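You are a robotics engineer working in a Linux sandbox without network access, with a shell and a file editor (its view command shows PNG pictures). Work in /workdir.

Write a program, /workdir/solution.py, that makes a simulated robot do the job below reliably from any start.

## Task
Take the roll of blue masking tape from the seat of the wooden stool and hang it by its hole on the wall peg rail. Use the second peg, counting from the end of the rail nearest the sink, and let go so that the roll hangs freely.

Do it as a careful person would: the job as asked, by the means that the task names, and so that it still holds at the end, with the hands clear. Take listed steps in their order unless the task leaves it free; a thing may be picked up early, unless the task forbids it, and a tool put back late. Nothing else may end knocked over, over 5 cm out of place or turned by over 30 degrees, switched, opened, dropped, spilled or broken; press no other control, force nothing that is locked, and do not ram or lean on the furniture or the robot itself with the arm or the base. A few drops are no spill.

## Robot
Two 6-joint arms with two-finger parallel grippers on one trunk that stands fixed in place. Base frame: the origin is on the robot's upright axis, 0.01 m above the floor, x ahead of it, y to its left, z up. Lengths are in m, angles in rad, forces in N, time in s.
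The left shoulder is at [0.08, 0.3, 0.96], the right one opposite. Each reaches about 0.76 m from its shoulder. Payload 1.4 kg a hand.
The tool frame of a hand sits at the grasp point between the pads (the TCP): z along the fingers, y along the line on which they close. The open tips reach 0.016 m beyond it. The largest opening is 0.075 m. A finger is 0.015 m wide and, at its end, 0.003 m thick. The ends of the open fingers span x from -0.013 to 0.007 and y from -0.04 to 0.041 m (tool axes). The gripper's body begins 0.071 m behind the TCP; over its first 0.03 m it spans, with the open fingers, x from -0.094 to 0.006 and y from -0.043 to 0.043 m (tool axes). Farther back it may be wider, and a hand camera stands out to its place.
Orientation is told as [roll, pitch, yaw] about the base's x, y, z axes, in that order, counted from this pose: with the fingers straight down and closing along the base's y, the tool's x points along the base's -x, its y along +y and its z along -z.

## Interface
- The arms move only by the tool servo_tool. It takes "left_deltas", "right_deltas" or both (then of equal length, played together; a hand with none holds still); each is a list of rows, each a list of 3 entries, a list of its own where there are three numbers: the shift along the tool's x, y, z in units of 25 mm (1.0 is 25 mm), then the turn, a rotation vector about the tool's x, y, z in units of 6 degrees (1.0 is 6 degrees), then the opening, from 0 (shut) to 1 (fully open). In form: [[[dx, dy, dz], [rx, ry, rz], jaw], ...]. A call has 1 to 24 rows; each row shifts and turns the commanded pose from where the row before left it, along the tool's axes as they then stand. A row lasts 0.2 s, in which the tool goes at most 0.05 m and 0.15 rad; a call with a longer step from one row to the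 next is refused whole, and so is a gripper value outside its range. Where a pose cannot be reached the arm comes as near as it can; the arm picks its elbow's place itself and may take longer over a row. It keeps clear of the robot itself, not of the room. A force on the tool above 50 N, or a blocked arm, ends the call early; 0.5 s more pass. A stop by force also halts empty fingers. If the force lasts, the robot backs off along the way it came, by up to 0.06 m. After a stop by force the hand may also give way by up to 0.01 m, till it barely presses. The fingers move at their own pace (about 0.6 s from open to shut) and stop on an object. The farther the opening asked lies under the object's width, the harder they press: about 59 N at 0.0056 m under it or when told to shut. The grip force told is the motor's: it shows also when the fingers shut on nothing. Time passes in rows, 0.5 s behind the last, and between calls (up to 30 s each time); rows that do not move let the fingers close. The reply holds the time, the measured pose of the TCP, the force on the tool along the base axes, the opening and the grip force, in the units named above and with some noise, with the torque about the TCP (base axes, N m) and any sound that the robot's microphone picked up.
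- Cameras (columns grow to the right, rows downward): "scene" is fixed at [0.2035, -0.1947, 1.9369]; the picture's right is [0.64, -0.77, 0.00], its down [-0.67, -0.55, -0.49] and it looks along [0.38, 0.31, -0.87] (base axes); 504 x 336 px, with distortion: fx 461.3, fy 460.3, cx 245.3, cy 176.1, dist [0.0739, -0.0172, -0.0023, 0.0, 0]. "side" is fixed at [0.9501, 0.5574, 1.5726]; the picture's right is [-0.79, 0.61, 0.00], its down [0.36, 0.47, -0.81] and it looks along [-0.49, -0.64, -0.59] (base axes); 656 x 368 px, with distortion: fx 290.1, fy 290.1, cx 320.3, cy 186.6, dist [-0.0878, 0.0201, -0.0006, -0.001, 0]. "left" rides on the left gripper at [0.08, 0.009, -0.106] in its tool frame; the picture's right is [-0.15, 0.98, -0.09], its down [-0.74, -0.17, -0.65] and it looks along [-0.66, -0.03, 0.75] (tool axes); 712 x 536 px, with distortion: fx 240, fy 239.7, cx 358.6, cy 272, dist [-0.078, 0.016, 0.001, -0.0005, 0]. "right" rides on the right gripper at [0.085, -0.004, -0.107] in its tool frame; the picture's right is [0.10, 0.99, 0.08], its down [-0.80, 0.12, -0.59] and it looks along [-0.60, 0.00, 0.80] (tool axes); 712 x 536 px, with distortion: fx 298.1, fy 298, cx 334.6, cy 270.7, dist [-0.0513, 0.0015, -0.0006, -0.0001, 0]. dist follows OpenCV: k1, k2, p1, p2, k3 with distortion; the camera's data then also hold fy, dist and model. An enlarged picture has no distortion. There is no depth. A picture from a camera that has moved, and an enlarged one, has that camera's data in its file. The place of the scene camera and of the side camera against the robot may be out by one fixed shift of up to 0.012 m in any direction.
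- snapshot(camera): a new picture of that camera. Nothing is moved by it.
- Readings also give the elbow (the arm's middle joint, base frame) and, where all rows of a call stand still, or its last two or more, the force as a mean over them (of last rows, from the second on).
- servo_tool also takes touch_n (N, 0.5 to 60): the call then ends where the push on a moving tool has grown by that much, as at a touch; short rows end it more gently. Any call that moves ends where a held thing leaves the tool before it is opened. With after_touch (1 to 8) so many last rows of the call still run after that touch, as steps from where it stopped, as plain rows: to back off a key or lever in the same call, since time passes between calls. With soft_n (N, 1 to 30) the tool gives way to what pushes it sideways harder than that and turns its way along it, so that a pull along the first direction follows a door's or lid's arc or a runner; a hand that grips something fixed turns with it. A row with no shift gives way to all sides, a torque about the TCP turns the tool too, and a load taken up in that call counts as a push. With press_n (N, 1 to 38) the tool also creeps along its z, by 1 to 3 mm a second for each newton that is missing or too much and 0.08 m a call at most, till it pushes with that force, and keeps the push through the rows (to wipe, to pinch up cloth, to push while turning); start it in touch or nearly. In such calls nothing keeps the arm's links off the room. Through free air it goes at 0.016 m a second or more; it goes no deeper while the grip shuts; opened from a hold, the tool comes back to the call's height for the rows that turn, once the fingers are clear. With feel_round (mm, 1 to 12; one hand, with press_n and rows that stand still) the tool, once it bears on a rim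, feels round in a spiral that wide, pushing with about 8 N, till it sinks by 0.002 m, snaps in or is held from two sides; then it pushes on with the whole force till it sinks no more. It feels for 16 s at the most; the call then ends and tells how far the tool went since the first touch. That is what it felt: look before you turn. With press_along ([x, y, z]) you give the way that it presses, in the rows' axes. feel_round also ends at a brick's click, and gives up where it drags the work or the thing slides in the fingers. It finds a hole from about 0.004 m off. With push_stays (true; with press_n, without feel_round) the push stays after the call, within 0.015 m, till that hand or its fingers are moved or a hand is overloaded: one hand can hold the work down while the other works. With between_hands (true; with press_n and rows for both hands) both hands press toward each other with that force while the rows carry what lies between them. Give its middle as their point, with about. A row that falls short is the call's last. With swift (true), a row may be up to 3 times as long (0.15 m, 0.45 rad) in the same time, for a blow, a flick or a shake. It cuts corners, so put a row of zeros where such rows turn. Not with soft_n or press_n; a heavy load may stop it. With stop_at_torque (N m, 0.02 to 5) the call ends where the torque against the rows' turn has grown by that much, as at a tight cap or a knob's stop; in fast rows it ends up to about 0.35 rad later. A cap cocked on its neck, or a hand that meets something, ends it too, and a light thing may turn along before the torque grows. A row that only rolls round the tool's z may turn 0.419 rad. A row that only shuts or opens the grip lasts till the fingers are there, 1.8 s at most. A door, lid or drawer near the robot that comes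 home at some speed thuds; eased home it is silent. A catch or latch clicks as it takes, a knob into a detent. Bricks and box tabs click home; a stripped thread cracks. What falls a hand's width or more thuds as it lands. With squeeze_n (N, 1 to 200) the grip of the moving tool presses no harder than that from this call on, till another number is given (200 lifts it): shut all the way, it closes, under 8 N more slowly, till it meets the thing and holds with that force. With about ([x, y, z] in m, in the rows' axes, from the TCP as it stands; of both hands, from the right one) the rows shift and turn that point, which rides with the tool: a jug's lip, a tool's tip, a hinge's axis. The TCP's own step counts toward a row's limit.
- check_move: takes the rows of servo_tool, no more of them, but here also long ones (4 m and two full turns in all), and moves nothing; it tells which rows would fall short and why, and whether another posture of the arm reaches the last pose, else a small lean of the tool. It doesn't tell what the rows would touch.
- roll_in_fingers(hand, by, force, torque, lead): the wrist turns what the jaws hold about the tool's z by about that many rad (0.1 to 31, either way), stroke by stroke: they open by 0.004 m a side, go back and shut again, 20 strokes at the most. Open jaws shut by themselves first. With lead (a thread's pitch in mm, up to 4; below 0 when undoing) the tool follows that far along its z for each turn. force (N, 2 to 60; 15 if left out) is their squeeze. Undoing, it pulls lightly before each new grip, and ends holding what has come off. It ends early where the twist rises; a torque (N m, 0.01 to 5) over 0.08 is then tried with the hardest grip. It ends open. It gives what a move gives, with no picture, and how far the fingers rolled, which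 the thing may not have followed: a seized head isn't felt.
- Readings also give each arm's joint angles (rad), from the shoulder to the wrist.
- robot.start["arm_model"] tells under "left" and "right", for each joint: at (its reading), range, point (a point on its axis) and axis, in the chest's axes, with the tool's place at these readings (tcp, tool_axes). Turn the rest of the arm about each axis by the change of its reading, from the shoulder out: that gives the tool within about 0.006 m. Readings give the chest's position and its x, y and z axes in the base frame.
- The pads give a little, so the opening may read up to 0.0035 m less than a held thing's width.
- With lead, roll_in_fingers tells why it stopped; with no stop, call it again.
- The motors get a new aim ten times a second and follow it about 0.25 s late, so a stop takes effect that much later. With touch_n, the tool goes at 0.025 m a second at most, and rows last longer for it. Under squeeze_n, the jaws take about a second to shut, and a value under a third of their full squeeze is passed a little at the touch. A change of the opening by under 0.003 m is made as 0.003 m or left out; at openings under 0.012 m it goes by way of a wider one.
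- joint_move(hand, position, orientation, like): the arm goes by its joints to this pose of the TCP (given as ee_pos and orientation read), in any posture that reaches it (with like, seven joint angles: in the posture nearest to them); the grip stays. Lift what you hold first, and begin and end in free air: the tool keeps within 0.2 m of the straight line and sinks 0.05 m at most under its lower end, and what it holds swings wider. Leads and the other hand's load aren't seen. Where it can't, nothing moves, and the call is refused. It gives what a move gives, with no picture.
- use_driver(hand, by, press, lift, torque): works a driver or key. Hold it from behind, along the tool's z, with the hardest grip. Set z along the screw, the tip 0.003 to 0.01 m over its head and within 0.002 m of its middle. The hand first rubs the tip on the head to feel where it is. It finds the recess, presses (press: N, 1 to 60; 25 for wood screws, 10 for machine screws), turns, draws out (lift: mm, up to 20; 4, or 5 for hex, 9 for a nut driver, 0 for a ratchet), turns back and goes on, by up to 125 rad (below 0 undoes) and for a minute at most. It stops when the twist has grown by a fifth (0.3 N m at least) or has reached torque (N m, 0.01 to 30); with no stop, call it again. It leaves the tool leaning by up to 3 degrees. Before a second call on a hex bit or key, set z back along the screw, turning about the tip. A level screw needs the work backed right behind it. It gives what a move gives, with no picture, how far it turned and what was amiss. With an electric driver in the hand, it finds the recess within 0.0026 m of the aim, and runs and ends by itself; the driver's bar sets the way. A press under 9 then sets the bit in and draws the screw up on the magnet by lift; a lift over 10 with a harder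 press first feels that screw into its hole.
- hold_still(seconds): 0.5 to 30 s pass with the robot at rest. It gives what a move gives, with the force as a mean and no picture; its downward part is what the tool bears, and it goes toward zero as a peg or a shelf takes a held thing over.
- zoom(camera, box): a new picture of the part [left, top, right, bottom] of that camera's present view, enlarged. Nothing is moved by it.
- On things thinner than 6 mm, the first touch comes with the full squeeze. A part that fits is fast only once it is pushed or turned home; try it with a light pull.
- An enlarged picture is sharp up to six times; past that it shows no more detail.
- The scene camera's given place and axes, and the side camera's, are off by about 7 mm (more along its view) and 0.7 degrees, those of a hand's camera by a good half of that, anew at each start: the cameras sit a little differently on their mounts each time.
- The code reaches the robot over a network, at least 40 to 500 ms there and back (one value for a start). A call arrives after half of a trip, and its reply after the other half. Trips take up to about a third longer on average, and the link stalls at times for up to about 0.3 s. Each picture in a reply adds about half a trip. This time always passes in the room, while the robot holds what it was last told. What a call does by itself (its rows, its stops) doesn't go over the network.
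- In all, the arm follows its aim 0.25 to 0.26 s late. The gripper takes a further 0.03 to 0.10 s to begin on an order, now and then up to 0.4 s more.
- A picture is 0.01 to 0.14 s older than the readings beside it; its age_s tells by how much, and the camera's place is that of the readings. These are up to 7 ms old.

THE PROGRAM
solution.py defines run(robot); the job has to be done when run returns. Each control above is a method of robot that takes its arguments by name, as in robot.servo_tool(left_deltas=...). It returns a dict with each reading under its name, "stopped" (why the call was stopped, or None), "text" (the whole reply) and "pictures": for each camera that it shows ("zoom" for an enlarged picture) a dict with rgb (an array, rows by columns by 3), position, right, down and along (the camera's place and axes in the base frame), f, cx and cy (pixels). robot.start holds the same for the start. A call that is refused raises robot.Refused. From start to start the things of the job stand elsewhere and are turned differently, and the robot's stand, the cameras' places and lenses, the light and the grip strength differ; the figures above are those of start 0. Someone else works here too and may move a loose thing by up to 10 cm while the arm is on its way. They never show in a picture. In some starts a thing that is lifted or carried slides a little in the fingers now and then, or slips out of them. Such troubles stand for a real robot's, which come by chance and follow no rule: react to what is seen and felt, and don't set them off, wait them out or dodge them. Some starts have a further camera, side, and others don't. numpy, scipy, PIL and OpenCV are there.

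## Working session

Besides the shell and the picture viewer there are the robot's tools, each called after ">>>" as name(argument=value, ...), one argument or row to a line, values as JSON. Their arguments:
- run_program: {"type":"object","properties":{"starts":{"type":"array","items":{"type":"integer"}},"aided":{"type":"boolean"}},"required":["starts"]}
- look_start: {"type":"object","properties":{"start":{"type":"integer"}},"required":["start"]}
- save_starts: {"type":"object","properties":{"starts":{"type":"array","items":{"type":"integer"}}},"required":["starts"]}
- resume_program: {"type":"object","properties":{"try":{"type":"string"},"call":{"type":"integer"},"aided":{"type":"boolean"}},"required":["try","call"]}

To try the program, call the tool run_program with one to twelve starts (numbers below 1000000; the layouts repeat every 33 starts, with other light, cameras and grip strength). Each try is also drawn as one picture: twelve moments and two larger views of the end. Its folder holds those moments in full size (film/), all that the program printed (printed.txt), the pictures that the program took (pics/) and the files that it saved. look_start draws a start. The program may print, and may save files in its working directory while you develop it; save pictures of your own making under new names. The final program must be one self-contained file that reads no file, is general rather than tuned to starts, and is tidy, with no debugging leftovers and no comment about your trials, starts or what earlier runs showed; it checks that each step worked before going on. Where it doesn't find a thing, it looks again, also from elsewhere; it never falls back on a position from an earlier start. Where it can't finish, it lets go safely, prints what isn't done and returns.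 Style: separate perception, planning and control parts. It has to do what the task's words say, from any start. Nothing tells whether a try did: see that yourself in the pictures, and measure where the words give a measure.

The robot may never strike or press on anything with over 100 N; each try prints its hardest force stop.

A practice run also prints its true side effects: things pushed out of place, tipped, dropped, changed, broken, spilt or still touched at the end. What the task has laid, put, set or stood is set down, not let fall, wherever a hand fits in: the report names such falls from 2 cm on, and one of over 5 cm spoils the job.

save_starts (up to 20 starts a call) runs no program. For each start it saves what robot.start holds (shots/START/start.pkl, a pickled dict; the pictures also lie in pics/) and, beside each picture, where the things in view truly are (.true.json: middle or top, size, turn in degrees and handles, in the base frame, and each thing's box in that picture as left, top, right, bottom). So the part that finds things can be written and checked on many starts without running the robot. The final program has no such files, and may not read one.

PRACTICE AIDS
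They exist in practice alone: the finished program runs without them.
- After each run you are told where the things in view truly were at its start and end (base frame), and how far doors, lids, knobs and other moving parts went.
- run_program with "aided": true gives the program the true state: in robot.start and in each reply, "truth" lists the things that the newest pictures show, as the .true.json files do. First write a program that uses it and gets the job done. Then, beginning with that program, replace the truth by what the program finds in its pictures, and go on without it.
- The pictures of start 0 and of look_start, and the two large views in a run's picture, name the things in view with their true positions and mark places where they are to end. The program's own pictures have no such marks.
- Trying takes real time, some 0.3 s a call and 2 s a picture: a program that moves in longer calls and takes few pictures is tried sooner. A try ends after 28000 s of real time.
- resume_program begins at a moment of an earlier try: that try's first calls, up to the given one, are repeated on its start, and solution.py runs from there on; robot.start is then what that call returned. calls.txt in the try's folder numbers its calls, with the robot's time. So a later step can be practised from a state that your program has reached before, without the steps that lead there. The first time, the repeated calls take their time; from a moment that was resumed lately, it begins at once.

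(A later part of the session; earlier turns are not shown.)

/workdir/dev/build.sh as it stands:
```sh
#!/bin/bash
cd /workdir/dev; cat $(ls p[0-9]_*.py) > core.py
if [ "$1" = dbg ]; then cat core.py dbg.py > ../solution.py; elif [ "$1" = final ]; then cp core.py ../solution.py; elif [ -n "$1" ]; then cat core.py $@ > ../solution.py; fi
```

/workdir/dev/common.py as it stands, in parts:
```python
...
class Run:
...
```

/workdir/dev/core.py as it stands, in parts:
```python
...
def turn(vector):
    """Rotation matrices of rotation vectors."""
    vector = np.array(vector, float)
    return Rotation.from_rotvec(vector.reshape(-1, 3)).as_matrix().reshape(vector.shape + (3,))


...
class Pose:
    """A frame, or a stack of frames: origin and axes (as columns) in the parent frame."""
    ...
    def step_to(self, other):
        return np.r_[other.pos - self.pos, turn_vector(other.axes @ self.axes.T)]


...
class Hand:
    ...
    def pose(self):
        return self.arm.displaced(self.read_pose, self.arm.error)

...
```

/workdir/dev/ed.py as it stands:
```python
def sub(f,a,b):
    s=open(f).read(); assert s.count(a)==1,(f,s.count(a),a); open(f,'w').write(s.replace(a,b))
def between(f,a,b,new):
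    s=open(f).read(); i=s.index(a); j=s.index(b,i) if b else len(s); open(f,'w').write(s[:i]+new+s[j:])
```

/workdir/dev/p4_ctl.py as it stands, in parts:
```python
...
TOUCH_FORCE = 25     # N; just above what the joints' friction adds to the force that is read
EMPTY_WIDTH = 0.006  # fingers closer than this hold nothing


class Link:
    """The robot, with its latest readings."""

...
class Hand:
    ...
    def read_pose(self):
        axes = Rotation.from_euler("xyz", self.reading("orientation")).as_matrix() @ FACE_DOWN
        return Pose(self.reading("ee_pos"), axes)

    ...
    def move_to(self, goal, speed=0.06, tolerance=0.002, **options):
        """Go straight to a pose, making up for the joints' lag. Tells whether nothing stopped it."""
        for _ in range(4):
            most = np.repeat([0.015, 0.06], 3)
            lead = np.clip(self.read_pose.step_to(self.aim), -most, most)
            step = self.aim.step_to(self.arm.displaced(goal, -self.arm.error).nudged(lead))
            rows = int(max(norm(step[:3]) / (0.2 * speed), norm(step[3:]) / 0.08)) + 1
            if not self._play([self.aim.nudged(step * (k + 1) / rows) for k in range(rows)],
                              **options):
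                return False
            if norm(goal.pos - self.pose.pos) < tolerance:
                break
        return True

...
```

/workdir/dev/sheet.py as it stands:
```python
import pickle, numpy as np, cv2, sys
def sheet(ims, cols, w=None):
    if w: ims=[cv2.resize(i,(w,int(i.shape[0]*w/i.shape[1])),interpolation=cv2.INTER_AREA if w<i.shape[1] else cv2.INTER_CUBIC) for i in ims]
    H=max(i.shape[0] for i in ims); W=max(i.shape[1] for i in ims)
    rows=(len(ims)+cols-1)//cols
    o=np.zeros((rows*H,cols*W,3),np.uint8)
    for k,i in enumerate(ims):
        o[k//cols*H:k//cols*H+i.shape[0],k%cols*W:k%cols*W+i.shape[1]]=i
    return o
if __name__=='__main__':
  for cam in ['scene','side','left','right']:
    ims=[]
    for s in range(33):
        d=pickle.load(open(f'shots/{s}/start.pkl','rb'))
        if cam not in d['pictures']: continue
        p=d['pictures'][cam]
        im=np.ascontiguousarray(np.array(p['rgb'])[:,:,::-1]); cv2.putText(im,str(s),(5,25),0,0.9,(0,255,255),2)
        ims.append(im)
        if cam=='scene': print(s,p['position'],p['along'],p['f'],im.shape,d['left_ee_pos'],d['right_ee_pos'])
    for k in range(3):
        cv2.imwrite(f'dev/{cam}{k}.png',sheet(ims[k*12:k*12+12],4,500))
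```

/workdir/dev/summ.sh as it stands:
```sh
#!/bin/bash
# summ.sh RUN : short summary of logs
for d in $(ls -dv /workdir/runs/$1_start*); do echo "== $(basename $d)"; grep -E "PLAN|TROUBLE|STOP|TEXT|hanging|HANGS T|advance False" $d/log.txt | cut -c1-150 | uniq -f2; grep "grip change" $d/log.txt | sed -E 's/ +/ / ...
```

```bash
cd /workdir/dev && cat > v_aim.py <<'E'
import sys
from common import *
import core as C
for nm in sys.argv[1:]:
    r=Run(nm); print(nm); aim={s:r.pose(0,s) for s in ('left','right')}
    for n,c in enumerate(r.calls,1):
        if c[0]=='servo_tool':
            k=[x for x in c[1] if 'deltas' in x][0]; s=k.split('_')[0]; a0=aim[s]; p0=r.pose(n-1,s)
            for row in c[1][k]: aim[s]=aim[s]@C.Pose(np.array(row[0])*0.025,C.turn(np.array(row[1])*np.radians(6)))
            p=r.pose(n,s); d=p.step_to(aim[s])
            print(n,s[0],len(c[1][k]),c[1].get('touch_n'),'cmd',(1000*(aim[s].pos-a0.pos)).round(1),'moved',(1000*(p.pos-p0.pos)).round(1),'lead',(1000*d[:3]).round(1),np.degrees(d[3:]).round(1),c[2][s+'_contact_force'])
E
OMP_NUM_THREADS=1 python v_aim.py 011_start16 011_start7
```

```text
011_start16
4 r 15 None cmd [125.9 239.8  22.4] moved [123.6 238.5  25.1] lead [ 2.3  1.3 -2.7] [ 0.  -0.1 -0.3] [-8.4, -7.1, -1.6]
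6 r 7 None cmd [ 60.6  23.3 -52. ] moved [ 61.1  26.  -50.2] lead [ 1.8 -1.4 -4.5] [-0.2  0.4 -0.2] [3.5, 1.5, 1.3]
8 r 4 25 cmd [ -3.6  -3.7 -46.8] moved [ -3.4  -3.4 -45.8] lead [ 1.6 -1.7 -5.5] [-0.2  0.4  0.2] [-9.8, -4.7, 0.9]
10 r 3 None cmd [0. 0. 0.] moved [0.4 0.4 0.4] lead [ 1.2 -2.1 -5.9] [-0.6  0.3 -0.1] [-3.8, -2.3, 0.6]
12 r 4 None cmd [ 3.   3.  45.4] moved [-1.7  1.2 26.7] lead [ 5.9 -0.3 12.8] [ 0.3 -1.9 -0.2] [12.6, 6.6, -2.4]
13 r 2 None cmd [ 4.7  1.8 18.7] moved [ 1.9 -0.6  6.5] lead [ 8.7  2.1 25. ] [ 1.  -3.4 -0.2] [1.0, 0.3, -5.0]
14 r 1 None cmd [2.8 2.4 2.2] moved [5.  3.3 9. ] lead [ 6.5  1.2 18.2] [ 0.5 -2.8 -0.2] [8.6, 3.8, -1.7]
17 r 23 None cmd [-112.9 -220.1  449.4] moved [ -99.2 -213.3  456. ] lead [-7.2 -5.5 11.6] [ 0.1 -1.9 -0. ] [5.2, 2.4, 1.5]
19 r 7 None cmd [127.  -22.5  21.9] moved [121.2 -25.3  17.4] lead [-1.4 -2.8 16. ] [ 0.2 -2.7  0.2] [-6.3, -0.2, -5.4]
21 r 2 25 cmd [-1.2 -3.  14.7] moved [-0.7 -3.4 12.3] lead [-1.9 -2.4 18.4] [-0.1 -3.2  0.2] [-0.7, -0.6, -0.6]
22 r 1 25 cmd [-0.5  0.4  0. ] moved [-0.9 -0.1  4.9] lead [-1.5 -2.  13.5] [-0.4 -2.5  0.2] [-1.3, -0.6, 0.3]
24 r 5 25 cmd [ 38.5 -29.5   3.2] moved [ 39.1 -30.6   0.6] lead [-2.1 -0.9 16.1] [-0.2 -2.6  0.2] [-10.9, -0.8, -10.1]
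25 r 1 25 cmd [-0.6  1.1  1.5] moved [0.3 0.  2.2] lead [-2.9  0.2 15.4] [-0.1 -2.8  0.3] [-9.6, -1.3, -8.7]
27 r 2 25 cmd [ 14.6 -12.4  -9.6] moved [ 16.1 -10.4 -14. ] lead [-4.4 -1.9 19.8] [-0.2 -3.4  0.4] [2.0, 0.9, -0.3]
28 r 1 25 cmd [-1.5 -2.   0. ] moved [ 1.4 -1.3  0. ] lead [-7.3 -2.6 19.8] [-0.2 -3.4  0.1] [3.3, 0.5, 1.8]
29 r 1 25 cmd [-2.9 -0.7  0. ] moved [ 1.8 -0.2 -6.9] lead [-12.   -3.1  26.7] [-0.  -4.1 -0.3] [2.2, 0.4, -1.3]
30 r 1 25 cmd [-4.7 -0.5  0. ] moved [-2.7 -1.1 -0.8] lead [-13.9  -2.5  27.5] [-0.  -4.3 -0.2] [11.9, 1.8, 4.3]
32 r 2 25 cmd [ -3.3 -11.8 -20. ] moved [-10.   -7.9   0.5] lead [-7.2 -6.4  7. ] [ 0.5 -0.6 -1. ] [10.3, 1.5, 6.1]
33 r 1 25 cmd [ 6.7 -3.9 -8. ] moved [ 0.9 -2.5 -3.9] lead [-1.4 -7.7  2.9] [ 0.9  0.1 -1.5] [2.5, 0.2, 1.5]
34 r 1 25 cmd [ 5.8 -1.4 -4.1] moved [ 3.7 -4.7 -3.1] lead [ 0.7 -4.4  1.9] [ 0.4 -0.4 -0.8] [-8.9, 0.4, -6.6]
35 r 1 25 cmd [ 2.1  3.3 -1. ] moved [0.6 0.4 0.4] lead [ 2.2 -1.5  0.6] [-0.1 -0.5 -0.4] [0.3, 0.3, 0.6]
37 r 3 None cmd [0. 0. 0.] moved [-0.2  0.2 -0.1] lead [ 2.4 -1.7  0.7] [-0.2 -0.6 -0.2] [-2.8, -0.2, -2.1]
38 r 9 None cmd [-78.1  61.  -11. ] moved [-72.4  59.3 -14.7] lead [-3.3  0.   4.4] [ 0.1 -0.6 -0.1] [5.2, 0.3, 2.9]
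011_start7
4 l 13 None cmd [ 249.7 -191.4   28.3] moved [ 248.2 -189.6   28.9] lead [ 1.5 -1.8 -0.6] [-0.4  0.1 -0.2] [-3.7, -0.3, -0.9]
6 l 6 None cmd [ 13.5  16.9 -63.4] moved [ 16.2  14.  -58.8] lead [-1.2  1.1 -5.2] [ 0.2  0.6 -0. ] [-0.9, 0.0, 1.4]
7 l 1 None cmd [-2.7  2.9 -4.6] moved [-1.8  2.2 -6.1] lead [-2.1  1.8 -3.8] [0.1 0.3 0. ] [2.3, 1.3, 1.8]
9 l 4 25 cmd [  3.7   0.6 -42.5] moved [  3.2   2.5 -40.7] lead [-1.7 -0.  -5.5] [-0.7  0.4 -0. ] [0.3, 0.5, 2.0]
10 l 1 25 cmd [ 0.5 -1.9 -1.8] moved [-0.1 -1.9 -2.8] lead [-1.1 -0.  -4.5] [-0.7  0.4 -0.1] [-5.0, -2.6, 1.1]
12 l 3 None cmd [0. 0. 0.] moved [-0.1  0.4  0. ] lead [-1.  -0.4 -4.5] [-0.4  0.4  0. ] [-3.5, -1.1, 0.9]
14 l 4 None cmd [-3.  -1.  43.5] moved [-9.9 -3.9 26.1] lead [ 5.9  2.5 12.9] [ 1.1 -1.6  0. ] [-5.3, -1.6, -3.3]
15 l 2 None cmd [ 6.9  2.9 17.4] moved [ 7.8  2.7 15.3] lead [ 5.   2.7 15. ] [ 1.6 -2.3  0.1] [0.1, 0.6, -4.4]
18 l 24 None cmd [ 18.3  -7.5 443. ] moved [ 31.1  -4.3 442.7] lead [-7.8 -0.5 15.3] [ 1.9 -3.   0.9] [4.6, 1.4, 0.9]
19 l 4 None cmd [-44.6 -40.4  36.7] moved [-46.9 -38.5  41.5] lead [-5.5 -2.4 10.5] [ 1.1 -2.5  0.5] [0.9, -1.6, -1.6]
21 l 9 None cmd [116.5 -18.5  -3.6] moved [114.3 -21.   -9.6] lead [-3.3  0.1 16.5] [ 1.6 -2.7  0.3] [-4.0, 0.7, -5.8]
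23 l 1 25 cmd [-2.6 -3.7  0.3] moved [ 1.  -2.2 -7.6] lead [-6.9 -1.4 24.4] [ 1.4 -3.9  0.3] [-1.8, -0.9, -4.3]
24 l 1 25 cmd [-3.6 -1.5 -0. ] moved [-0.8 -0.9  1.2] lead [-9.7 -2.  23.2] [ 1.2 -4.4 -0.1] [3.0, 1.2, 1.6]
25 l 1 25 cmd [-2.8 -0.6  0. ] moved [-3.8 -1.2 -1.6] lead [-8.6 -1.4 24.8] [ 1.4 -4.2 -0. ] [4.5, 1.2, 1.9]
26 l 1 25 cmd [1.  0.6 0. ] moved [ 0.4  0.7 -0.3] lead [-8.  -1.5 25.1] [ 1.5 -4.3 -0.1] [-1.2, -0.2, -3.2]
27 l 1 None cmd [ 3.2  3.6 -1.8] moved [-1.   1.3  3.9] lead [-3.8  0.8 19.4] [ 1.  -4.   0.2] [-4.0, -1.4, -4.5]
29 l 9 None cmd [-88.6 102.6   6.1] moved [-87.6 104.7  11. ] lead [-4.9 -1.3 14.5] [ 2.4 -2.5  0.6] [3.8, 2.6, 3.1]
31 l 8 None cmd [  96.2 -111.1  -10.4] moved [  94.3 -112.7  -16.6] lead [-3.   0.2 20.7] [ 1.7 -3.1  0.4] [-3.0, 0.1, -5.6]
33 l 1 25 cmd [-5.8  0.2  6.9] moved [-1.   1.5  2.4] lead [-7.8 -1.1 25.2] [ 2.  -4.1  0.6] [0.2, 0.5, -1.9]
34 l 1 25 cmd [-4.8 -1.3  0. ] moved [-4.3 -0.9  1.2] lead [-8.3 -1.5 24. ] [ 1.8 -4.2  0.6] [6.6, 2.3, 4.8]
35 l 1 25 cmd [-0.5 -0.4  0. ] moved [ 0.1  0.1 -0.1] lead [-8.9 -2.  24.1] [ 1.8 -4.2  0.6] [4.1, 1.4, 2.9]
36 l 1 25 cmd [-0.6 -0.5  0. ] moved [-0.8 -0.6  0.1] lead [-8.7 -1.9 24. ] [ 1.7 -4.2  0.5] [3.0, 1.5, 2.2]
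38 l 5 25 cmd [50.   0.6  5.2] moved [44.9  0.2  8.6] lead [-3.6 -1.5 20.6] [ 1.4 -3.4  0.4] [-6.7, -1.1, -8.2]
39 l 1 25 cmd [5.1 0.4 0. ] moved [4.4 0.8 0.1] lead [-3.  -1.8 20.5] [ 1.2 -3.4  0.2] [-7.1, -0.4, -9.0]
40 l 1 25 cmd [ 0.7 -0.4  0. ] moved [1.  0.  0.3] lead [-3.3 -2.2 20.2] [ 1.1 -3.5  0.1] [-4.7, -0.2, -5.8]
41 l 1 25 cmd [-0.3 -0.4  0. ] moved [0. 0. 0.] lead [-3.7 -2.6 20.2] [ 1.1 -3.5 -0.1] [-5.1, -0.1, -7.1]
43 l 3 25 cmd [ 31.   -0.2 -14. ] moved [ 30.7  -1.3 -16.1] lead [-3.3 -1.5 22.3] [ 1.3 -3.6  0. ] [-8.2, -0.5, -7.5]
44 l 1 25 cmd [0.3 1.1 0. ] moved [-0.4  0.4  1.2] lead [-2.6 -0.7 21.1] [ 1.5 -3.5  0.1] [-6.3, -0.8, -7.6]
45 l 1 25 cmd [0.7 0.7 0. ] moved [2.2 0.6 1. ] lead [-4.  -0.6 20.1] [ 1.6 -3.4  0.2] [-5.6, -1.6, -6.3]
46 l 1 25 cmd [-1.5  0.1  0. ] moved [-0.7 -0.1 -0.1] lead [-4.8 -0.3 20.2] [ 1.5 -3.4  0.3] [-0.6, -0.2, -1.2]
48 l 2 25 cmd [  5.6   2.3 -13.7] moved [ 5.2  2.5 -6.5] lead [-4.4 -0.6 13. ] [ 0.8 -2.2  0.1] [5.8, 0.5, 3.5]
49 l 1 25 cmd [ 0.4 -0.2 -2. ] moved [-0.9 -0.4 -0.5] lead [-3.1 -0.4 11.6] [ 0.4 -1.7 -0.1] [-2.6, 0.2, -2.6]
51 l 3 None cmd [0. 0. 0.] moved [-0.4 -0.6  2.9] lead [-2.7  0.2  8.7] [ 0.4 -1.3 -0.1] [-2.2, -0.4, -3.7]
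52 l 9 None cmd [-99.   -1.  -13.8] moved [-98.3  -2.5  -8.5] lead [-3.4  1.7  3.4] [ 0.  -0.1 -0.1] [4.5, 0.2, 3.9]
```

```bash
cd /workdir/dev && python - <<'E'
from ed import *
sub('p4_ctl.py',"""            most = np.repeat([0.015, 0.06], 3)
            lead = np.clip(self.read_pose.step_to(self.aim), -most, most)
""","""            lead = np.clip(self.read_pose.step_to(self.aim), *LEAD_RANGE)
""")
sub('p4_ctl.py',"""EMPTY_WIDTH = 0.006  # fingers closer than this hold nothing
""","""EMPTY_WIDTH = 0.006  # fingers closer than this hold nothing

# The shift and turn by which the command may lead the tool; most upward, since a load makes it sag.
LEAD_RANGE = ([-0.02, -0.02, -0.015, -0.11, -0.11, -0.06], [0.02, 0.02, 0.04, 0.11, 0.11, 0.06])
""")
E
./build.sh dbg; python -m pyflakes ../solution.py 2>/dev/null | head; echo ok
```

```text
ok
```

>>> run_program(
  starts=[4,6,9,10,11,13,14,15,18,19,20,23],
  aided=true,
)

```text
start 4: the program ran to its end; ended at 81 s after 41 calls; force stops 0; side effects: none; picture: runs/012_start4/film.png
truly, at the start (base frame, m): masking tape middle [0.45, 0.126, 0.736], turned -87.0 degrees; second peg rail hook top [0.578, -0.069, 1.283], turned -136.0 degrees; bar stool middle [0.49, 0.118, 0.363], turned 136.0 degrees
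truly, at the end (base frame, m): masking tape middle [0.583, -0.073, 1.242], turned -130.0 degrees; second peg rail hook top [0.578, -0.069, 1.283], turned -136.0 degrees
The roll hangs on the second peg.

start 6: the program ran to its end; ended at 183 s after 123 calls; force stops 0; side effects: none; picture: runs/012_start6/film.png
truly, at the start (base frame, m): masking tape middle [0.591, 0.149, 0.727], turned 87.0 degrees; second peg rail hook top [0.615, -0.062, 1.271], turned -134.0 degrees; bar stool middle [0.515, 0.124, 0.356], turned 138.0 degrees
truly, at the end (base frame, m): masking tape middle [0.543, 0.21, 0.727], turned 150.0 degrees; second peg rail hook top [0.615, -0.062, 1.271], turned -134.0 degrees; bar stool middle [0.515, 0.124, 0.356], turned 138.0 degrees
A step failed: the hand's camera does not show the rail.
A step failed: the hand's camera does not show the rail.
A step failed: the hand's camera does not show the rail.
A step failed: the hand's camera does not show the rail.
A step failed: the hand's camera does not show the rail.
A step failed: the hand's camera does not show the rail.
A step failed: the hand's camera does not show the rail.
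A step failed: the hand's camera does not show the rail.
Not done: the roll does not hang on the second peg, as no attempt left it there.

start 9: the program ran to its end; ended at 61 s after 34 calls; force stops 0; side effects: none; picture: runs/012_start9/film.png
truly, at the start (base frame, m): masking tape middle [0.527, 0.139, 0.717], turned 132.0 degrees; second peg rail hook top [0.581, -0.139, 1.257], turned -142.0 degrees
truly, at the end (base frame, m): masking tape middle [0.592, -0.155, 1.216], turned 44.0 degrees; second peg rail hook top [0.581, -0.139, 1.257], turned -142.0 degrees
The roll hangs on the second peg.

start 10: the program ran to its end; ended at 62 s after 37 calls; force stops 0; side effects: none; picture: runs/012_start10/film.png
truly, at the start (base frame, m): masking tape middle [0.543, 0.076, 0.715], turned 112.0 degrees; second peg rail hook top [0.591, -0.123, 1.25], turned -137.0 degrees
truly, at the end (base frame, m): masking tape middle [0.603, -0.137, 1.209], turned 49.0 degrees; second peg rail hook top [0.591, -0.123, 1.25], turned -137.0 degrees
The roll hangs on the second peg.

start 11: the program ran to its end; ended at 65 s after 40 calls; force stops 0; side effects: none; picture: runs/012_start11/film.png
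truly, at the start (base frame, m): masking tape middle [0.496, 0.109, 0.709], turned -42.0 degrees; second peg rail hook top [0.608, -0.023, 1.231], turned -135.0 degrees; bar stool middle [0.518, 0.162, 0.352], turned 133.0 degrees
truly, at the end (base frame, m): masking tape middle [0.615, -0.03, 1.192], turned -49.0 degrees; second peg rail hook top [0.608, -0.023, 1.231], turned -135.0 degrees
The roll hangs on the second peg.

start 13: the program ran to its end; ended at 68 s after 35 calls; force stops 0; side effects: none; picture: runs/012_start13/film.png
truly, at the start (base frame, m): masking tape middle [0.457, 0.148, 0.728], turned -154.0 degrees; second peg rail hook top [0.631, -0.042, 1.27], turned -138.0 degrees; bar stool middle [0.529, 0.151, 0.359], turned 128.0 degrees
truly, at the end (base frame, m): masking tape middle [0.638, -0.052, 1.229], turned -140.0 degrees; second peg rail hook top [0.631, -0.042, 1.27], turned -138.0 degrees
The roll hangs on the second peg.

start 14: the program ran to its end; ended at 106 s after 50 calls; force stops 0; side effects: none; picture: runs/012_start14/film.png
truly, at the start (base frame, m): masking tape middle [0.488, 0.131, 0.697], turned -105.0 degrees; second peg rail hook top [0.582, -0.079, 1.214], turned -134.0 degrees; cotton rag middle [0.707, 0.618, 0.843], its own corners [[0.7, 0.779, 0.843], [0.55, 0.618, 0.843], [0.712, 0.465, 0.843], [0.862, 0.626, 0.843]], 100% lying open
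truly, at the end (base frame, m): masking tape middle [0.588, -0.085, 1.175], turned -136.0 degrees; second peg rail hook top [0.582, -0.079, 1.214], turned -134.0 degrees
A step failed: the roll is no longer where it was.
The roll hangs on the second peg.

start 15: the program ran to its end; ended at 70 s after 39 calls; force stops 0; side effects: none; picture: runs/012_start15/film.png
truly, at the start (base frame, m): masking tape middle [0.601, 0.174, 0.719], turned -59.0 degrees; second peg rail hook top [0.637, -0.074, 1.26], turned -136.0 degrees; bar stool middle [0.547, 0.125, 0.349], turned 140.0 degrees
truly, at the end (base frame, m): masking tape middle [0.651, -0.088, 1.219], turned 39.0 degrees; second peg rail hook top [0.637, -0.074, 1.26], turned -136.0 degrees
The roll hangs on the second peg.

start 18: the program ran to its end; ended at 81 s after 42 calls; force stops 0; side effects: none; picture: runs/012_start18/film.png
truly, at the start (base frame, m): masking tape middle [0.578, 0.14, 0.708], turned 33.0 degrees; second peg rail hook top [0.633, -0.077, 1.237], turned -137.0 degrees
truly, at the end (base frame, m): masking tape middle [0.63, -0.075, 1.2], turned 39.0 degrees; second peg rail hook top [0.633, -0.077, 1.237], turned -137.0 degrees
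The roll hangs on the second peg.

start 19: the program ran to its end; ended at 69 s after 40 calls; force stops 0; side effects: none; picture: runs/012_start19/film.png
truly, at the start (base frame, m): masking tape middle [0.484, 0.095, 0.724], turned -41.0 degrees; second peg rail hook top [0.602, -0.041, 1.26], turned -128.0 degrees; bar stool middle [0.492, 0.131, 0.359], turned 145.0 degrees; storage jar middle [0.777, 0.525, 0.923], turned -112.0 degrees; storage jar lid middle [0.777, 0.525, 0.966], turned -112.0 degrees
truly, at the end (base frame, m): masking tape middle [0.615, -0.052, 1.219], turned -120.0 degrees; second peg rail hook top [0.602, -0.041, 1.26], turned -128.0 degrees
The roll hangs on the second peg.

start 20: the program ran to its end; ended at 69 s after 37 calls; force stops 0; side effects: none; picture: runs/012_start20/film.png
truly, at the start (base frame, m): masking tape middle [0.478, 0.025, 0.705], turned -169.0 degrees; second peg rail hook top [0.606, -0.104, 1.227], turned -137.0 degrees
truly, at the end (base frame, m): masking tape middle [0.615, -0.112, 1.187], turned -147.0 degrees; second peg rail hook top [0.606, -0.104, 1.227], turned -137.0 degrees
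The roll hangs on the second peg.

start 23: the program ran to its end; ended at 80 s after 47 calls; force stops 0; side effects: none; picture: runs/012_start23/film.png
truly, at the start (base frame, m): masking tape middle [0.638, -0.146, 0.811], turned -114.0 degrees; second peg rail hook top [0.642, -0.359, 1.413], turned -132.0 degrees; bar stool middle [0.538, -0.143, 0.4], turned 146.0 degrees; cotton rag middle [0.77, 0.456, 0.982], its own corners [[0.757, 0.643, 0.982], [0.587, 0.451, 0.982], [0.78, 0.278, 0.982], [0.95, 0.469, 0.982]], 100% lying open
truly, at the end (base frame, m): masking tape middle [0.638, -0.355, 1.371], turned -129.0 degrees; second peg rail hook top [0.642, -0.359, 1.413], turned -132.0 degrees; cotton rag middle [0.77, 0.456, 0.982], its own corners [[0.757, 0.643, 0.982], [0.587, 0.451, 0.982], [0.78, 0.278, 0.982], [0.95, 0.469, 0.982]], 100% lying open
A step failed: the roll is no longer where it was.
The roll hangs on the second peg.
```

```bash
cd /workdir/dev && ./summ.sh 012 | cut -c1-330; head -40 ../runs/012_start6/log.txt
```

```text
== 012_start4
3 0s PLAN left lean -0.0 side 1.0 cost 0.14 spot None
17 29s hanging d [33] into [ 0.  1. -0.] y 0.99 slack 0.39 clear [16]
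19 36s hanging d [33] into [ 0.  1. -0.] y 0.99 slack 0.44 clear [17]
41 81s HANGS True [ -1 -26 -29]
11  [2 0 1] [-0. -1.5] depth 22  0.85 w 0.0619|13  [-2 -1 1] [ 0.4 -1.6] depth 21  0.83 w 0.0194|21  [ 1 0 -1] [4.9 2.4] depth 21  0.81 w 0.0186|
T[7 8 1] T[ 7 11 3] T[ 7 11 3] T[6 7 5] T[8 4 6] T[7 3 6] 1.69 0.38 0.3 0.29 0.39 0.4 
== 012_start6
3 0s PLAN left lean -16.0 side -1.0 cost 0.41 spot None
5 9s PLAN left lean -24.0 side -1.0 cost 0.46 spot None
20 24s hanging d [33] into [-0.  1.  0.] y -0.99 slack 0.39 clear [14]
24 33s hanging d [33] into [-0.  1.  0.] y -0.99 slack 0.4 clear [12]
27 38s hanging d [33] into [-0.  1. -0.] y -0.99 slack 0.4 clear [12]
30 43s hanging d [33] into [-0.  1.  0.] y -0.99 slack 0.4 clear [12]
32 47s TROUBLE in hang the hand's camera does not show the rail
33 47s hanging d [33] into [-0.  1.  0.] y -0.99 slack 0.4 clear [12]
42 60s hanging d [33] into [-0.  1. -0.] y -0.99 slack 0.4 clear [12]
44 65s TROUBLE in hang the hand's camera does not show the rail
45 65s hanging d [33] into [-0.  1. -0.] y -0.99 slack 0.4 clear [12]
48 70s hanging d [33] into [-0.  1.  0.] y -0.99 slack 0.4 clear [12]
56 83s TROUBLE in hang the hand's camera does not show the rail
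57 83s hanging d [33] into [-0.  1.  0.] y -0.99 slack 0.4 clear [12]
68 101s TROUBLE in hang the hand's camera does not show the rail
69 101s hanging d [33] into [-0.  1. -0.] y -0.99 slack 0.4 clear [12]
80 118s TROUBLE in hang the hand's camera does not show the rail
81 118s hanging d [33] into [-0.  1. -0.] y -0.99 slack 0.4 clear [12]
92 134s TROUBLE in hang the hand's camera does not show the rail
93 134s hanging d [33] into [-0.  1. -0.] y -0.99 slack 0.4 clear [12]
104 151s TROUBLE in hang the hand's camera does not show the rail
105 151s hanging d [33] into [-0.  1. -0.] y -0.99 slack 0.4 clear [12]
116 168s TROUBLE in hang the hand's camera does not show the rail
14  [ 9 3 -1] [ 1.6 -0.2] depth 22  0.84 w 0.0619|16  [-1 1 -2] [ 1.1 -0.6] depth 23  0.78 w 0.0169|23  [-2 0 -1] [-1. -2.3] depth 21  0.74 w 0.0158|
F[ 28 -34 42] F[ 28 -32 42] F[ 28 -36 43] F[ 27 -33 41] F[ 28 -33 41] F[ 27 -32 41] F[ 26 -39 41] F[ 28 -32 42] F[ 27 -33 42] F[ 27 -32 42] F[ 28 -36 43] F[ 27 -32 41] F[ 28 -32 41] F[ 28 -32 41] F[ 28 -36 43] F[ 28 -33 41] F[ 28 -33 41] F[ 28 -33 41] F[ 26 -39 41] F[ 28 -32 42] F[ 28 -32 42] F[ 28 -32 42] F[ 26 -40 41] F[ 28 -3
== 012_start9
3 0s PLAN left lean 8.0 side 1.0 cost 0.16 spot None
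16 23s hanging d [33] into [-0.  1. -0.] y 0.99 slack 0.39 clear [15]
18 29s hanging d [33] into [-0.  1. -0.] y 0.99 slack 0.39 clear [14]
34 61s HANGS True [  1 -12 -29]
10  [ 1 2 -1] [ 0.8 -1.4] depth 23  0.84 w 0.0619|12  [-4 -1 0] [ 1.3 -1.2] depth 22  0.85 w 0.0194|18  [2 0 1] [6.1 1.1] depth 21  0.83 w 0.0187|
T[-4 -2 -1] T[-4 -4 -1] T[-4 -5 -2] T[-3 -3 0] T[-2 -3 1] T[-1 -1 2] 0.86 0.31 0.34 0.34 0.33 0.34 
== 012_start10
3 0s PLAN left lean 8.0 side 1.0 cost 0.18 spot None
18 24s hanging d [32] into [-0.  1.  0.] y 0.99 slack 0.39 clear [14]
20 30s hanging d [32] into [-0.  1.  0.] y 0.99 slack 0.42 clear [18]
37 62s HANGS True [  1 -13 -29]
12  [ 1 -1 -2] [0.1 0.2] depth 22  0.85 w 0.0621|14  [-2 -2 -2] [ 0. -0.1] depth 23  0.86 w 0.0195|20  [10 2 10] [15.6 2.3] depth 12  0.84 w 0.0174|
T[0 3 1] T[1 1 1] T[1 1 1] T[1 1 2] T[2 0 3] T[2 0 4] 1.35 0.34 0.4 0.41 0.25 0.5 
== 012_start11
3 0s PLAN left lean 8.0 side 1.0 cost 0.19 spot None
19 26s hanging d [32] into [-0.  1.  0.] y 0.99 slack 0.39 clear [13]
21 31s hanging d [32] into [-0.  1. -0.] y 0.99 slack 0.45 clear [12]
40 65s HANGS True [  0 -21 -28]
13  [-1 6 0] [0.5 0.2] depth 21  0.84 w 0.0621|15  [-4 -3 1] [ 0.4 -1.4] depth 21  0.86 w 0.0189|
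T[-6 14 0] T[-7 15 3] T[-8 13 3] T[2 5 3] T[4 3 4] T[6 4 5] 1.21 0.38 0.41 0.42 0.48 0.37 
== 012_start13
3 0s PLAN left lean 8.0 side 1.0 cost 0.16 spot None
15 25s hanging d [33] into [-0.  1. -0.] y 0.99 slack 0.39 clear [14]
17 31s hanging d [33] into [-0.  1. -0.] y 0.99 slack 0.38 clear [15]
35 67s HANGS True [  1 -20 -29]
9  [-3 2 -2] [0.1 0.2] depth 23  0.81 w 0.0622|11  [-3 -3 0] [ 0.5 -0.8] depth 22  0.86 w 0.0204|17  [2 1 1] [4. 0.3] depth 21  0.76 w 0.0196|
T[-2 -1 0] T[-1 -1 0] T[-2 -2 0] T[-3 -1 -1] T[ 1 -1 2] T[0 0 3] 0.87 0.3 0.36 0.27 0.27 0.39 
== 012_start14
3 0s PLAN left lean 8.0 side 1.0 cost 0.21 spot None
8 19s TROUBLE in fetch the roll is no longer where it was
10 19s PLAN left lean 16.0 side -1.0 cost 0.53 spot None
29 59s hanging d [31] into [-0.  1.  0.] y -0.99 slack 0.39 clear [13]
31 66s hanging d [31] into [-0.  1.  0.] y -0.99 slack 0.44 clear [14]
50 106s HANGS True [  0 -22 -28]
23  [0 4 2] [ 2.1 -1.9] depth 17  0.79 w 0.062|25  [-4 2 3] [ 1.7 -1.3] depth 17  0.77 w 0.0218|28  [ 2 -1 1] [ 4.1 -0.6] depth 16  0.77 w 0.0196|31  [0 0 0] [-1.4 1.7] depth 17  0.73 w 0.0196|33  [ 0 1 -2] [-0.1 -0.7] depth 18  0.8 w 0.0196|
T[-1 0 -4] T[ 0 -1 -2] T[ 0 -2 -1] T[ 0 0 -1] T[ 0 -2 2] T[-1 -1 2] 0.77 0.63 0.62 0.54 0.69 0.56 
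== 012_start15
3 0s PLAN left lean -24.0 side -1.0 cost 0.49 spot None
18 25s hanging d [33] into [0. 1. 0.] y -0.99 slack 0.4 clear [23]
21 34s hanging d [33] into [-0.  1. -0.] y -0.99 slack 0.37 clear [23]
39 69s HANGS True [  0 -12 -29]
12  [ 1 1 -2] [0.9 0.1] depth 23  0.83 w 0.0619|14  [-2 1 -2] [ 0.7 -0.1] depth 23  0.84 w 0.0182|17  [ 6 -1 19] [-1.5 -2.1] depth 2  0.9 w 0.0146|
T[ 2 -1 -2] T[-3 1 1] T[-3 1 1] T[-2 1 3] T[-1 -1 3] T[ 0 -2 3] 1.16 0.41 0.41 0.34 0.44 0.45 
== 012_start18
3 0s PLAN left lean 8.0 side 1.0 cost 0.31 spot None
19 32s hanging d [32] into [-0.  1. -0.] y 0.99 slack 0.39 clear [14]
21 38s hanging d [32] into [-0.  1.  0.] y 0.99 slack 0.34 clear [14]
42 80s HANGS True [  1 -35 -25]
13  [-1 2 0] [0.2 0.3] depth 21  0.83 w 0.0621|15  [-4 -2 0] [-0.4 -0.8] depth 21  0.83 w 0.0199|
T[-3 -2 -3] T[-1 -2 -1] T[-1 -3 -1] T[0 0 1] T[0 0 3] T[1 1 3] 1.33 0.56 0.45 0.45 0.28 0.45 
== 012_start19
3 0s PLAN left lean 8.0 side 1.0 cost 0.16 spot None
19 27s hanging d [33] into [ 0.  1. -0.] y 0.99 slack 0.38 clear [13]
21 33s hanging d [33] into [ 0.  1. -0.] y 0.99 slack 0.38 clear [12]
40 69s HANGS True [  1 -15 -29]
13  [4 2 0] [0.5 0.5] depth 20  0.85 w 0.0621|15  [-4 -3 2] [ 0.2 -1.2] depth 20  0.86 w 0.0195|21  [5 2 0] [16.3 3.3] depth 19  0.81 w 0.0166|23  [1 0 1] [4.2 0.3] depth 19  0.81 w 0.0163|31  [1 0 0] [2.4 0.1] depth 19  0.84 w 0.016|
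T[ -3 -10 -7] T[-5 -9 -3] T[ -5 -11 -3] T[-8 -8 0] T[-8 -7 -1] T[-9 -6 -2] 0.79 0.26 0.28 0.26 0.36 0.32 
== 012_start20
3 0s PLAN left lean 8.0 side 1.0 cost 0.19 spot None
15 25s hanging d [32] into [-0.  1.  0.] y 0.99 slack 0.39 clear [13]
17 31s hanging d [32] into [-0.  1.  0.] y 0.99 slack 0.39 clear [12]
37 68s HANGS True [ -1 -19 -29]
9  [1 0 0] [0.9 0. ] depth 20  0.85 w 0.0621|11  [-4 -3 1] [ 0.7 -0.4] depth 20  0.85 w 0.0189|17  [2 1 0] [7.2 1.6] depth 19  0.81 w 0.0173|27  [1 1 0] [4.3 0.7] depth 19  0.81 w 0.0166|
T[ 0 -2 -3] T[-2 -4 -1] T[-1 -5 0] T[-2 -3 1] T[ 0 -1 3] T[-1 -1 3] 1.96 0.42 0.32 0.35 0.36 0.29 
== 012_start23
3 0s PLAN right lean -32.0 side -1.0 cost 0.87 spot None
7 12s TROUBLE in fetch the roll is no longer where it was
10 12s PLAN right lean -32.0 side -1.0 cost 0.82 spot None
24 31s hanging d [36] into [-0.    0.99  0.12] y -0.98 slack 0.32 clear [20]
27 40s hanging d [36] into [0.   0.99 0.12] y -0.98 slack 0.34 clear [20]
47 80s HANGS True [  0 -41 -29]
18  [ 4 -2 -1] [0.7 0.3] depth 25  0.87 w 0.062|20  [-4 1 -3] [ 0.3 -1.4] depth 25  0.84 w 0.0201|
T[ 0 -4 1] T[-2 -6 3] T[ 0 -4 3] T[-5 -3 5] T[-4 -4 4] T[-4 -3 5] 1.15 0.38 0.47 0.31 0.26 0.19 
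1 0s count margin 1.04 shift 122
1 0s rail err [-13   1   2] -0.0 1.0
3 0s search err [ 2 12 14] seat [ 5 14]
3 0s PLAN left lean -16.0 side -1.0 cost 0.41 spot None
4 9s travel left [-0.   -0.01  0.01 -0.   -0.01 -0.01] clear [53]
5 9s lying (array([ 33, -20,  19]), array([ 8. , -1.4]), 'vs expected', array([ 31, -31,   5]))
5 9s PLAN left lean -24.0 side -1.0 cost 0.46 spot None
6 12s travel left [ 0.   -0.02  0.01 -0.    0.    0.  ] clear [60]
7 12s lying (array([ 23, -15,  22]), array([ 8. , -3.9]), 'vs expected', array([-10,   4,   3]))
9 14s lying (array([ 22, -12,  19]), array([ 8.3, -4. ]), 'vs expected', array([-1,  3, -3]))
13 18s advance True [-2  1  0] [ 3.7 -0.7  0.4] slack 0.67
14 18s   grip change [ 9  3 -1] [ 1.6 -0.2] depth 22 match 0.84 w 0.0619
16 21s   grip change [-1  1 -2] [ 1.1 -0.6] depth 23 match 0.78 w 0.0169
20 24s hanging d [33] into [-0.  1.  0.] y -0.99 slack 0.39 clear [14]
22 33s travel left [ 0.    0.02 -0.01  0.03  0.   -0.01] clear [71]
23 33s   grip change [-2  0 -1] [-1.  -2.3] depth 21 match 0.74 w 0.0158
23 33s   locate sup 0.18 step [-13  17   5] [0.9 0.6 5.8] ev [-0.17  0.18 -0.05  0.    0.    0.    0.    0.  ]
23 33s   see_rail False est [  86 -187   17] RELERR [ 28 -34  42] armerr [0 0 0] [0. 0. 0.]
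24 33s hanging d [33] into [-0.  1.  0.] y -0.99 slack 0.4 clear [12]
25 38s travel left [-0.    0.02  0.01  0.01 -0.   -0.02] clear [70]
26 38s   locate sup 0.19 step [-14   4  -8] [-1.3 -1.5  4.8] ev [-0.16  0.15  0.04 -0.06  0.    0.    0.    0.  ]
26 38s   see_rail False est [  86 -185   10] RELERR [ 28 -32  42] armerr [0 0 0] [0. 0. 0.]
27 38s hanging d [33] into [-0.  1. -0.] y -0.99 slack 0.4 clear [12]
28 43s travel left [ 0.    0.01 -0.    0.01  0.01 -0.01] clear [77]
29 43s   locate sup 0.22 step [-2 23 -3] [-2.6 -0.1  5.6] ev [-0.03  0.14  0.03  0.04  0.    0.    0.    0.  ]
29 43s   see_rail False est [  68 -227   25] RELERR [ 28 -36  43] armerr [0 0 0] [0. 0. 0.]
30 43s hanging d [33] into [-0.  1.  0.] y -0.99 slack 0.4 clear [12]
31 47s travel left [-0.   -0.01  0.01  0.03 -0.    0.01] clear [70]
32 47s   locate sup 0.38 step [  5   1 -30] [0.6 5.8 0.9] ev [-0.09  0.22  0.16 -0.04  0.    0.    0.    0.  ]
32 47s   see_rail False est [  84 -193   20] RELERR [ 27 -33  41] armerr [0 0 0] [0. 0. 0.]
32 47s TROUBLE in hang the hand's camera does not show the rail
32 47s HANGS False [  56 -160  -21]
33 47s hanging d [33] into [-0.  1.  0.] y -0.99 slack 0.4 clear [12]
34 52s travel left [-0.   -0.    0.01  0.02  0.   -0.  ] clear [70]
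35 52s   locate sup 0.26 step [  7   0 -28] [0.6 6.1 0.5] ev [-0.06  0.13  0.13 -0.06  0.    0.    0.    0.  ]
35 52s   see_rail False est [  84 -193   20] RELERR [ 28 -33  41] armerr [0 0 0] [0. 0. 0.]
36 52s hanging d [33] into [-0.  1.  0.] y -0.99 slack 0.4 clear [12]
37 56s travel left [-0.   -0.    0.01  0.02  0.   -0.  ] clear [70]
38 56s   locate sup 0.31 step [  5  -1 -31] [1.1 5.9 0.7] ev [-0.06  0.15  0.16 -0.12  0.    0.    0.    0.  ]
38 56s   see_rail False est [  85 -192   19] RELERR [ 27 -32  41] armerr [0 0 0] [0. 0. 0.]
```

View /workdir/runs/012_start6/film.png

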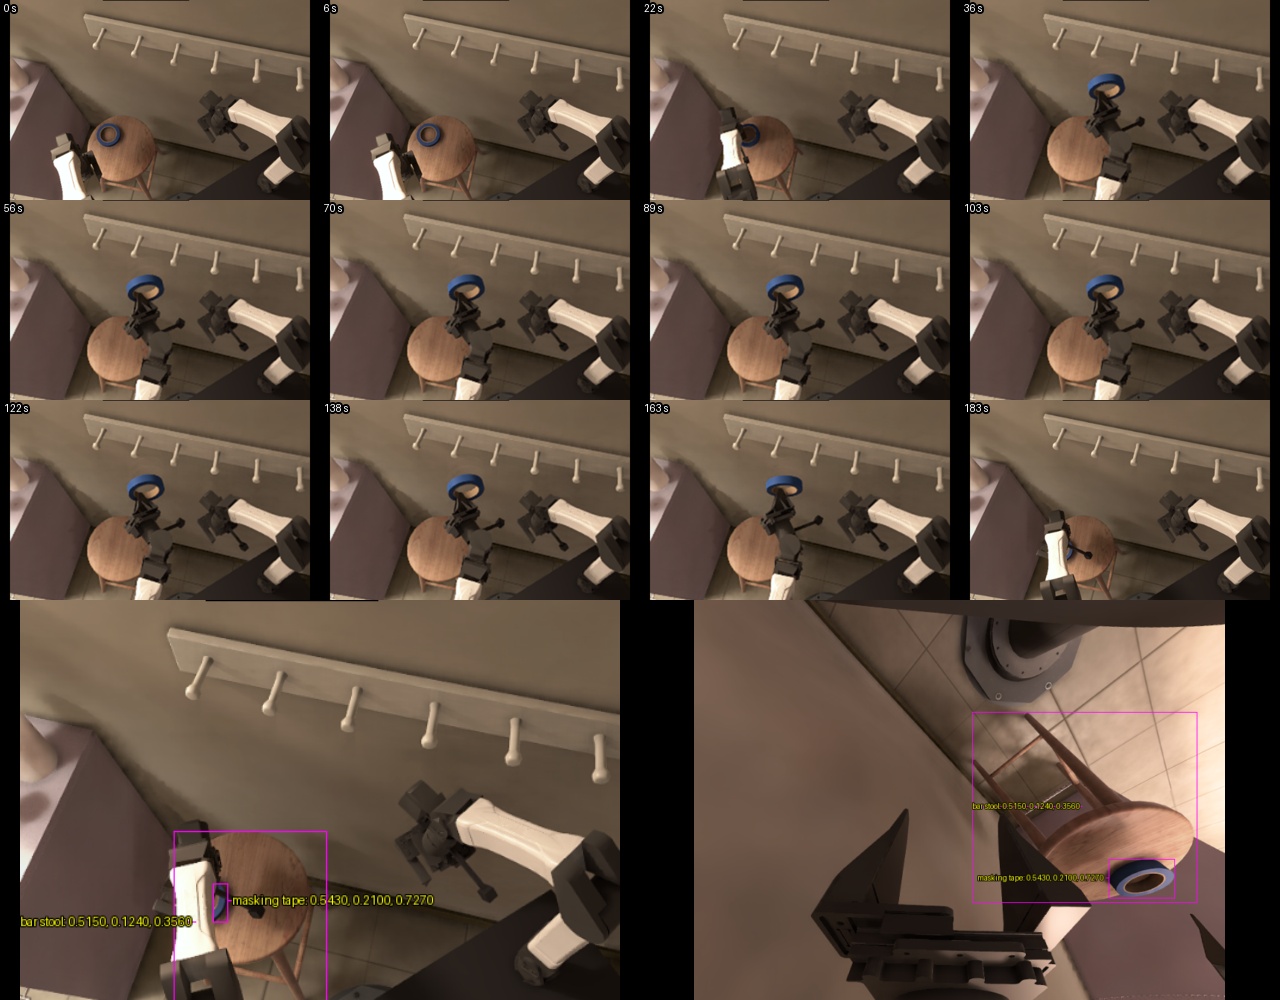

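```bash
cd /workdir/dev && cat v_reg.py; OMP_NUM_THREADS=1 python v_reg.py 012_start6:23,26,29,32 012_start11:21,23 ; grep -h "lying" ../runs/01[012]_*/log.txt | sed -E 's/array//g; s/ +/ /g' | awk 'NR%2==0' | cut -c1-80; for d in ../runs/01[012]_*; do grep -m1 see_rail $d/log.txt | sed -E 's/.*RELERR//' | sed "s|^|$(basename $d)|"; done
```

```text
from common import *; from core import *; import sys
ims=[]
for a in sys.argv[1:]:
    name,*ns=a.split(':'); r=Run(name)
    for n,pic,P,rail,sh,wo,roll in loc_marks(r):
        if ns and str(n) not in ns[0].split(','): continue
        p2=pic.taken_from(P); pic.rgb=255*(pic.rgb/255)**0.7
        ims.append(label(overlay(pic,[rail.draw(p2),roll.draw(pic)]),f'{name} {n}'))
cv2.imwrite('a.png',sheet(ims,3,660))
8 15s lying (([ 1, -6, -1]), ([ 0.9, -3.7]), 'vs expected', ([2, 2, 0]))
7 13s lying (([-5, -7, -6]), ([-4.6, 0.2]), 'vs expected', ([2, 2, 4]))
8 15s lying (([ 2, -3, 2]), ([2.3, 0.7]), 'vs expected', ([-1, 2, -1]))
34 55s lying (([ 5, 2, -7]), ([-0.1, -1.7]), 'vs expected', ([78, -2, -8]))
41 70s lying (([-2, 5, -3]), ([-0.6, 1.7]), 'vs expected', ([-1, -2, 0]))
7 19s lying (([ 0, -3, -4]), ([-0.7, -1.7]), 'vs expected', ([-3, -3, 0]))
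5 11s lying (([ 2, -5, 3]), ([2.4, 1.5]), 'vs expected', ([-8, 2, 4]))
30 52s lying (([-1, 3, 4]), ([0.5, 0.3]), 'vs expected', ([-19, 11, 28]))
36 61s lying (([0, 2, 0]), ([ 2.2, -2. ]), 'vs expected', ([ 1, 0, -2]))
7 12s lying (([2, 4, 3]), ([2.3, 1.6]), 'vs expected', ([-3, -1, 0]))
7 12s lying (([-6, 4, -7]), ([-1.8, 1.5]), 'vs expected', ([ 1, 2, -1]))
15 21s lying (([-4, 5, -4]), ([-1.5, 2.2]), 'vs expected', ([ -8, -5, -11]))
5 11s lying (([ 0, -5, 1]), ([ 2.9, -2.6]), 'vs expected', ([ 4, -4, -18]))
5 7s lying (([6, 5, 2]), ([2.9, 2.4]), 'vs expected', ([ 10, 2, -17]))
5 7s lying (([6, 6, 7]), ([4. , 0.1]), 'vs expected', ([-12, -2, -2]))
5 11s lying (([-4, -3, -7]), ([-2.1, -1. ]), 'vs expected', ([ 3, -14, -18]))
5 12s lying (([-5, 10, -3]), ([-1.9, -0.9]), 'vs expected', ([-18, 14, -12]))
6 16s lying (([ 5, 17, -2]), ([-2.5, -2.3]), 'vs expected', ([ 4, 14, -11]))
6 15s lying (([4, 4, 5]), ([ 1.1, -1.8]), 'vs expected', ([ 7, 2, -12]))
13 21s lying (([4, 7, 5]), ([ 1.4, -1.7]), 'vs expected', ([ 6, 5, -11]))
5 9s lying (([-6, -4, -1]), ([-2.5, 2.7]), 'vs expected', ([-11, 24, -4]))
5 11s lying (([ 9, -8, 6]), ([2.8, 0.9]), 'vs expected', ([ 14, -16, -8]))
5 12s lying (([-1, 3, 1]), ([-1.4, -4.2]), 'vs expected', ([ 6, -11, -5]))
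5 14s lying (([-7, 18, -4]), ([-0.7, -1. ]), 'vs expected', ([ -3, 31, -10]))
10 18s lying (([-1, 14, -8]), ([-4.8, 0.5]), 'vs expected', ([ 0, -1, 2]))
7 16s lying (([0, 0, 0]), ([-0.9, -0.2]), 'vs expected', ([ 1, -3, 0]))
8 19s lying (([ -3, -26, 3]), ([ 2.9, -3. ]), 'vs expected', ([ 51, -90, 3]))
19 46s lying (([ -1, -17, 5]), ([4. , 0.3]), 'vs expected', ([-2, -2, -3]))
7 13s lying (([ 3, 0, -2]), ([ 0.4, -0.3]), 'vs expected', ([1, 2, 1]))
8 18s lying (([ 0, -9, -1]), ([ 0.4, -2.2]), 'vs expected', ([ 1, -1, 0]))
8 16s lying (([-2, -4, -3]), ([-0.5, -2.8]), 'vs expected', ([ 0, -1, 1]))
7 16s lying (([-2, -4, -2]), ([-0.7, -3.1]), 'vs expected', ([-1, 0, 0]))
7 12s lying (([1, 8, 6]), ([3.1, 2.4]), 'vs expected', ([-43, 39, -1]))
15 20s lying (([1, 9, 5]), ([3. , 2.6]), 'vs expected', ([-3, -2, -3]))
8 18s lying (([ 1, 4, -2]), ([-0.8, -3.4]), 'vs expected', ([4, 0, 3]))
7 12s lying (([ 23, -15, 22]), ([ 8. , -3.9]), 'vs expected', ([-10, 4, 3]))
5 12s lying (([-4, -2, -1]), ([-1. , -5.9]), 'vs expected', ([ -5, -4, -15]))
010_start0 [-4  3  0] armerr [ 0 -2  0] [-3.4  2.2 -1. ]
010_start1 [ 3 -3 -1] armerr [-13  -6  -5] [-3.4 -2.1 -0.2]
010_start21 [-5 -5 -2] armerr [-24 -11   1] [-1.8 -1.1 -1. ]
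011_start12 [ 2 -5 -1] armerr [  6   0 -10] [-1.9  0.5 -0.6]
011_start16 [ 1 -9 -2] armerr [-2 -1 -6] [-3.4  0.9  0.7]
011_start17 [-2 -2 -2] armerr [ 2 -1 -1] [-0.7 -3.8 -0.9]
011_start2 [ 0 -4 -4] armerr [0 0 0] [0. 0. 0.]
011_start22 [-2 -5 -5] armerr [ 12   0 -10] [ 0.1  1.1 -0.5]
011_start24 [ 0  1 -1] armerr [ 21  -3 -12] [-2.2  2.7  1.3]
011_start25 [-4 -3  0] armerr [-15  10  -8] [-2.8 -2.1 -1.1]
011_start3 [-7 -1 -4] armerr [ 7 10 -3] [-2.1 -2.9 -4.8]
011_start31 [ 1 -4  1] armerr [-12  -8   3] [-2.  -1.7  1.3]
011_start5 [ 9 15 -8] armerr [ 12 -13 -17] [ 0.7 -5.  -2.3]
011_start7 [-6  0  0] armerr [ -5   3 -14] [ 1.5  0.3 -3.7]
011_start8 [ 5 -2 -1] armerr [-3 -4 -7] [1.2 0.9 1.7]
012_start10 [0 3 1] armerr [  4   6 -14] [ 1.3 -2.1 -0.8]
012_start11 [-6 14  0] armerr [-2 -8 -4] [-0.8 -8.3 -3.2]
012_start13 [-2 -1  0] armerr [ 3  4 -6] [-1.4 -1.6 -1.3]
012_start14 [-1  0 -4] armerr [ 20   2 -18] [-2.1  3.   1.6]
012_start15 [ 2 -1 -2] armerr [-5 -8 -1] [ 1.2 -2.   1.7]
012_start18 [-3 -2 -3] armerr [ 4 -2 -5] [-2.2  1.8 -0.6]
012_start19 [ -3 -10  -7] armerr [ 5 12 -5] [-0.1 -1.2  0.1]
012_start20 [ 0 -2 -3] armerr [11  1 -8] [ 0.1 -1.2  0.2]
012_start23 [ 0 -4  1] armerr [ 11  -6 -10] [-1.9  1.9 -0.3]
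012_start4 [7 8 1] armerr [-2 -6  6] [-0.3 -5.5 -1.3]
012_start6 [ 28 -34  42] armerr [0 0 0] [0. 0. 0.]
012_start9 [-4 -2 -1] armerr [ 5 -2 -2] [-0.2 -0.9  0.4]
```

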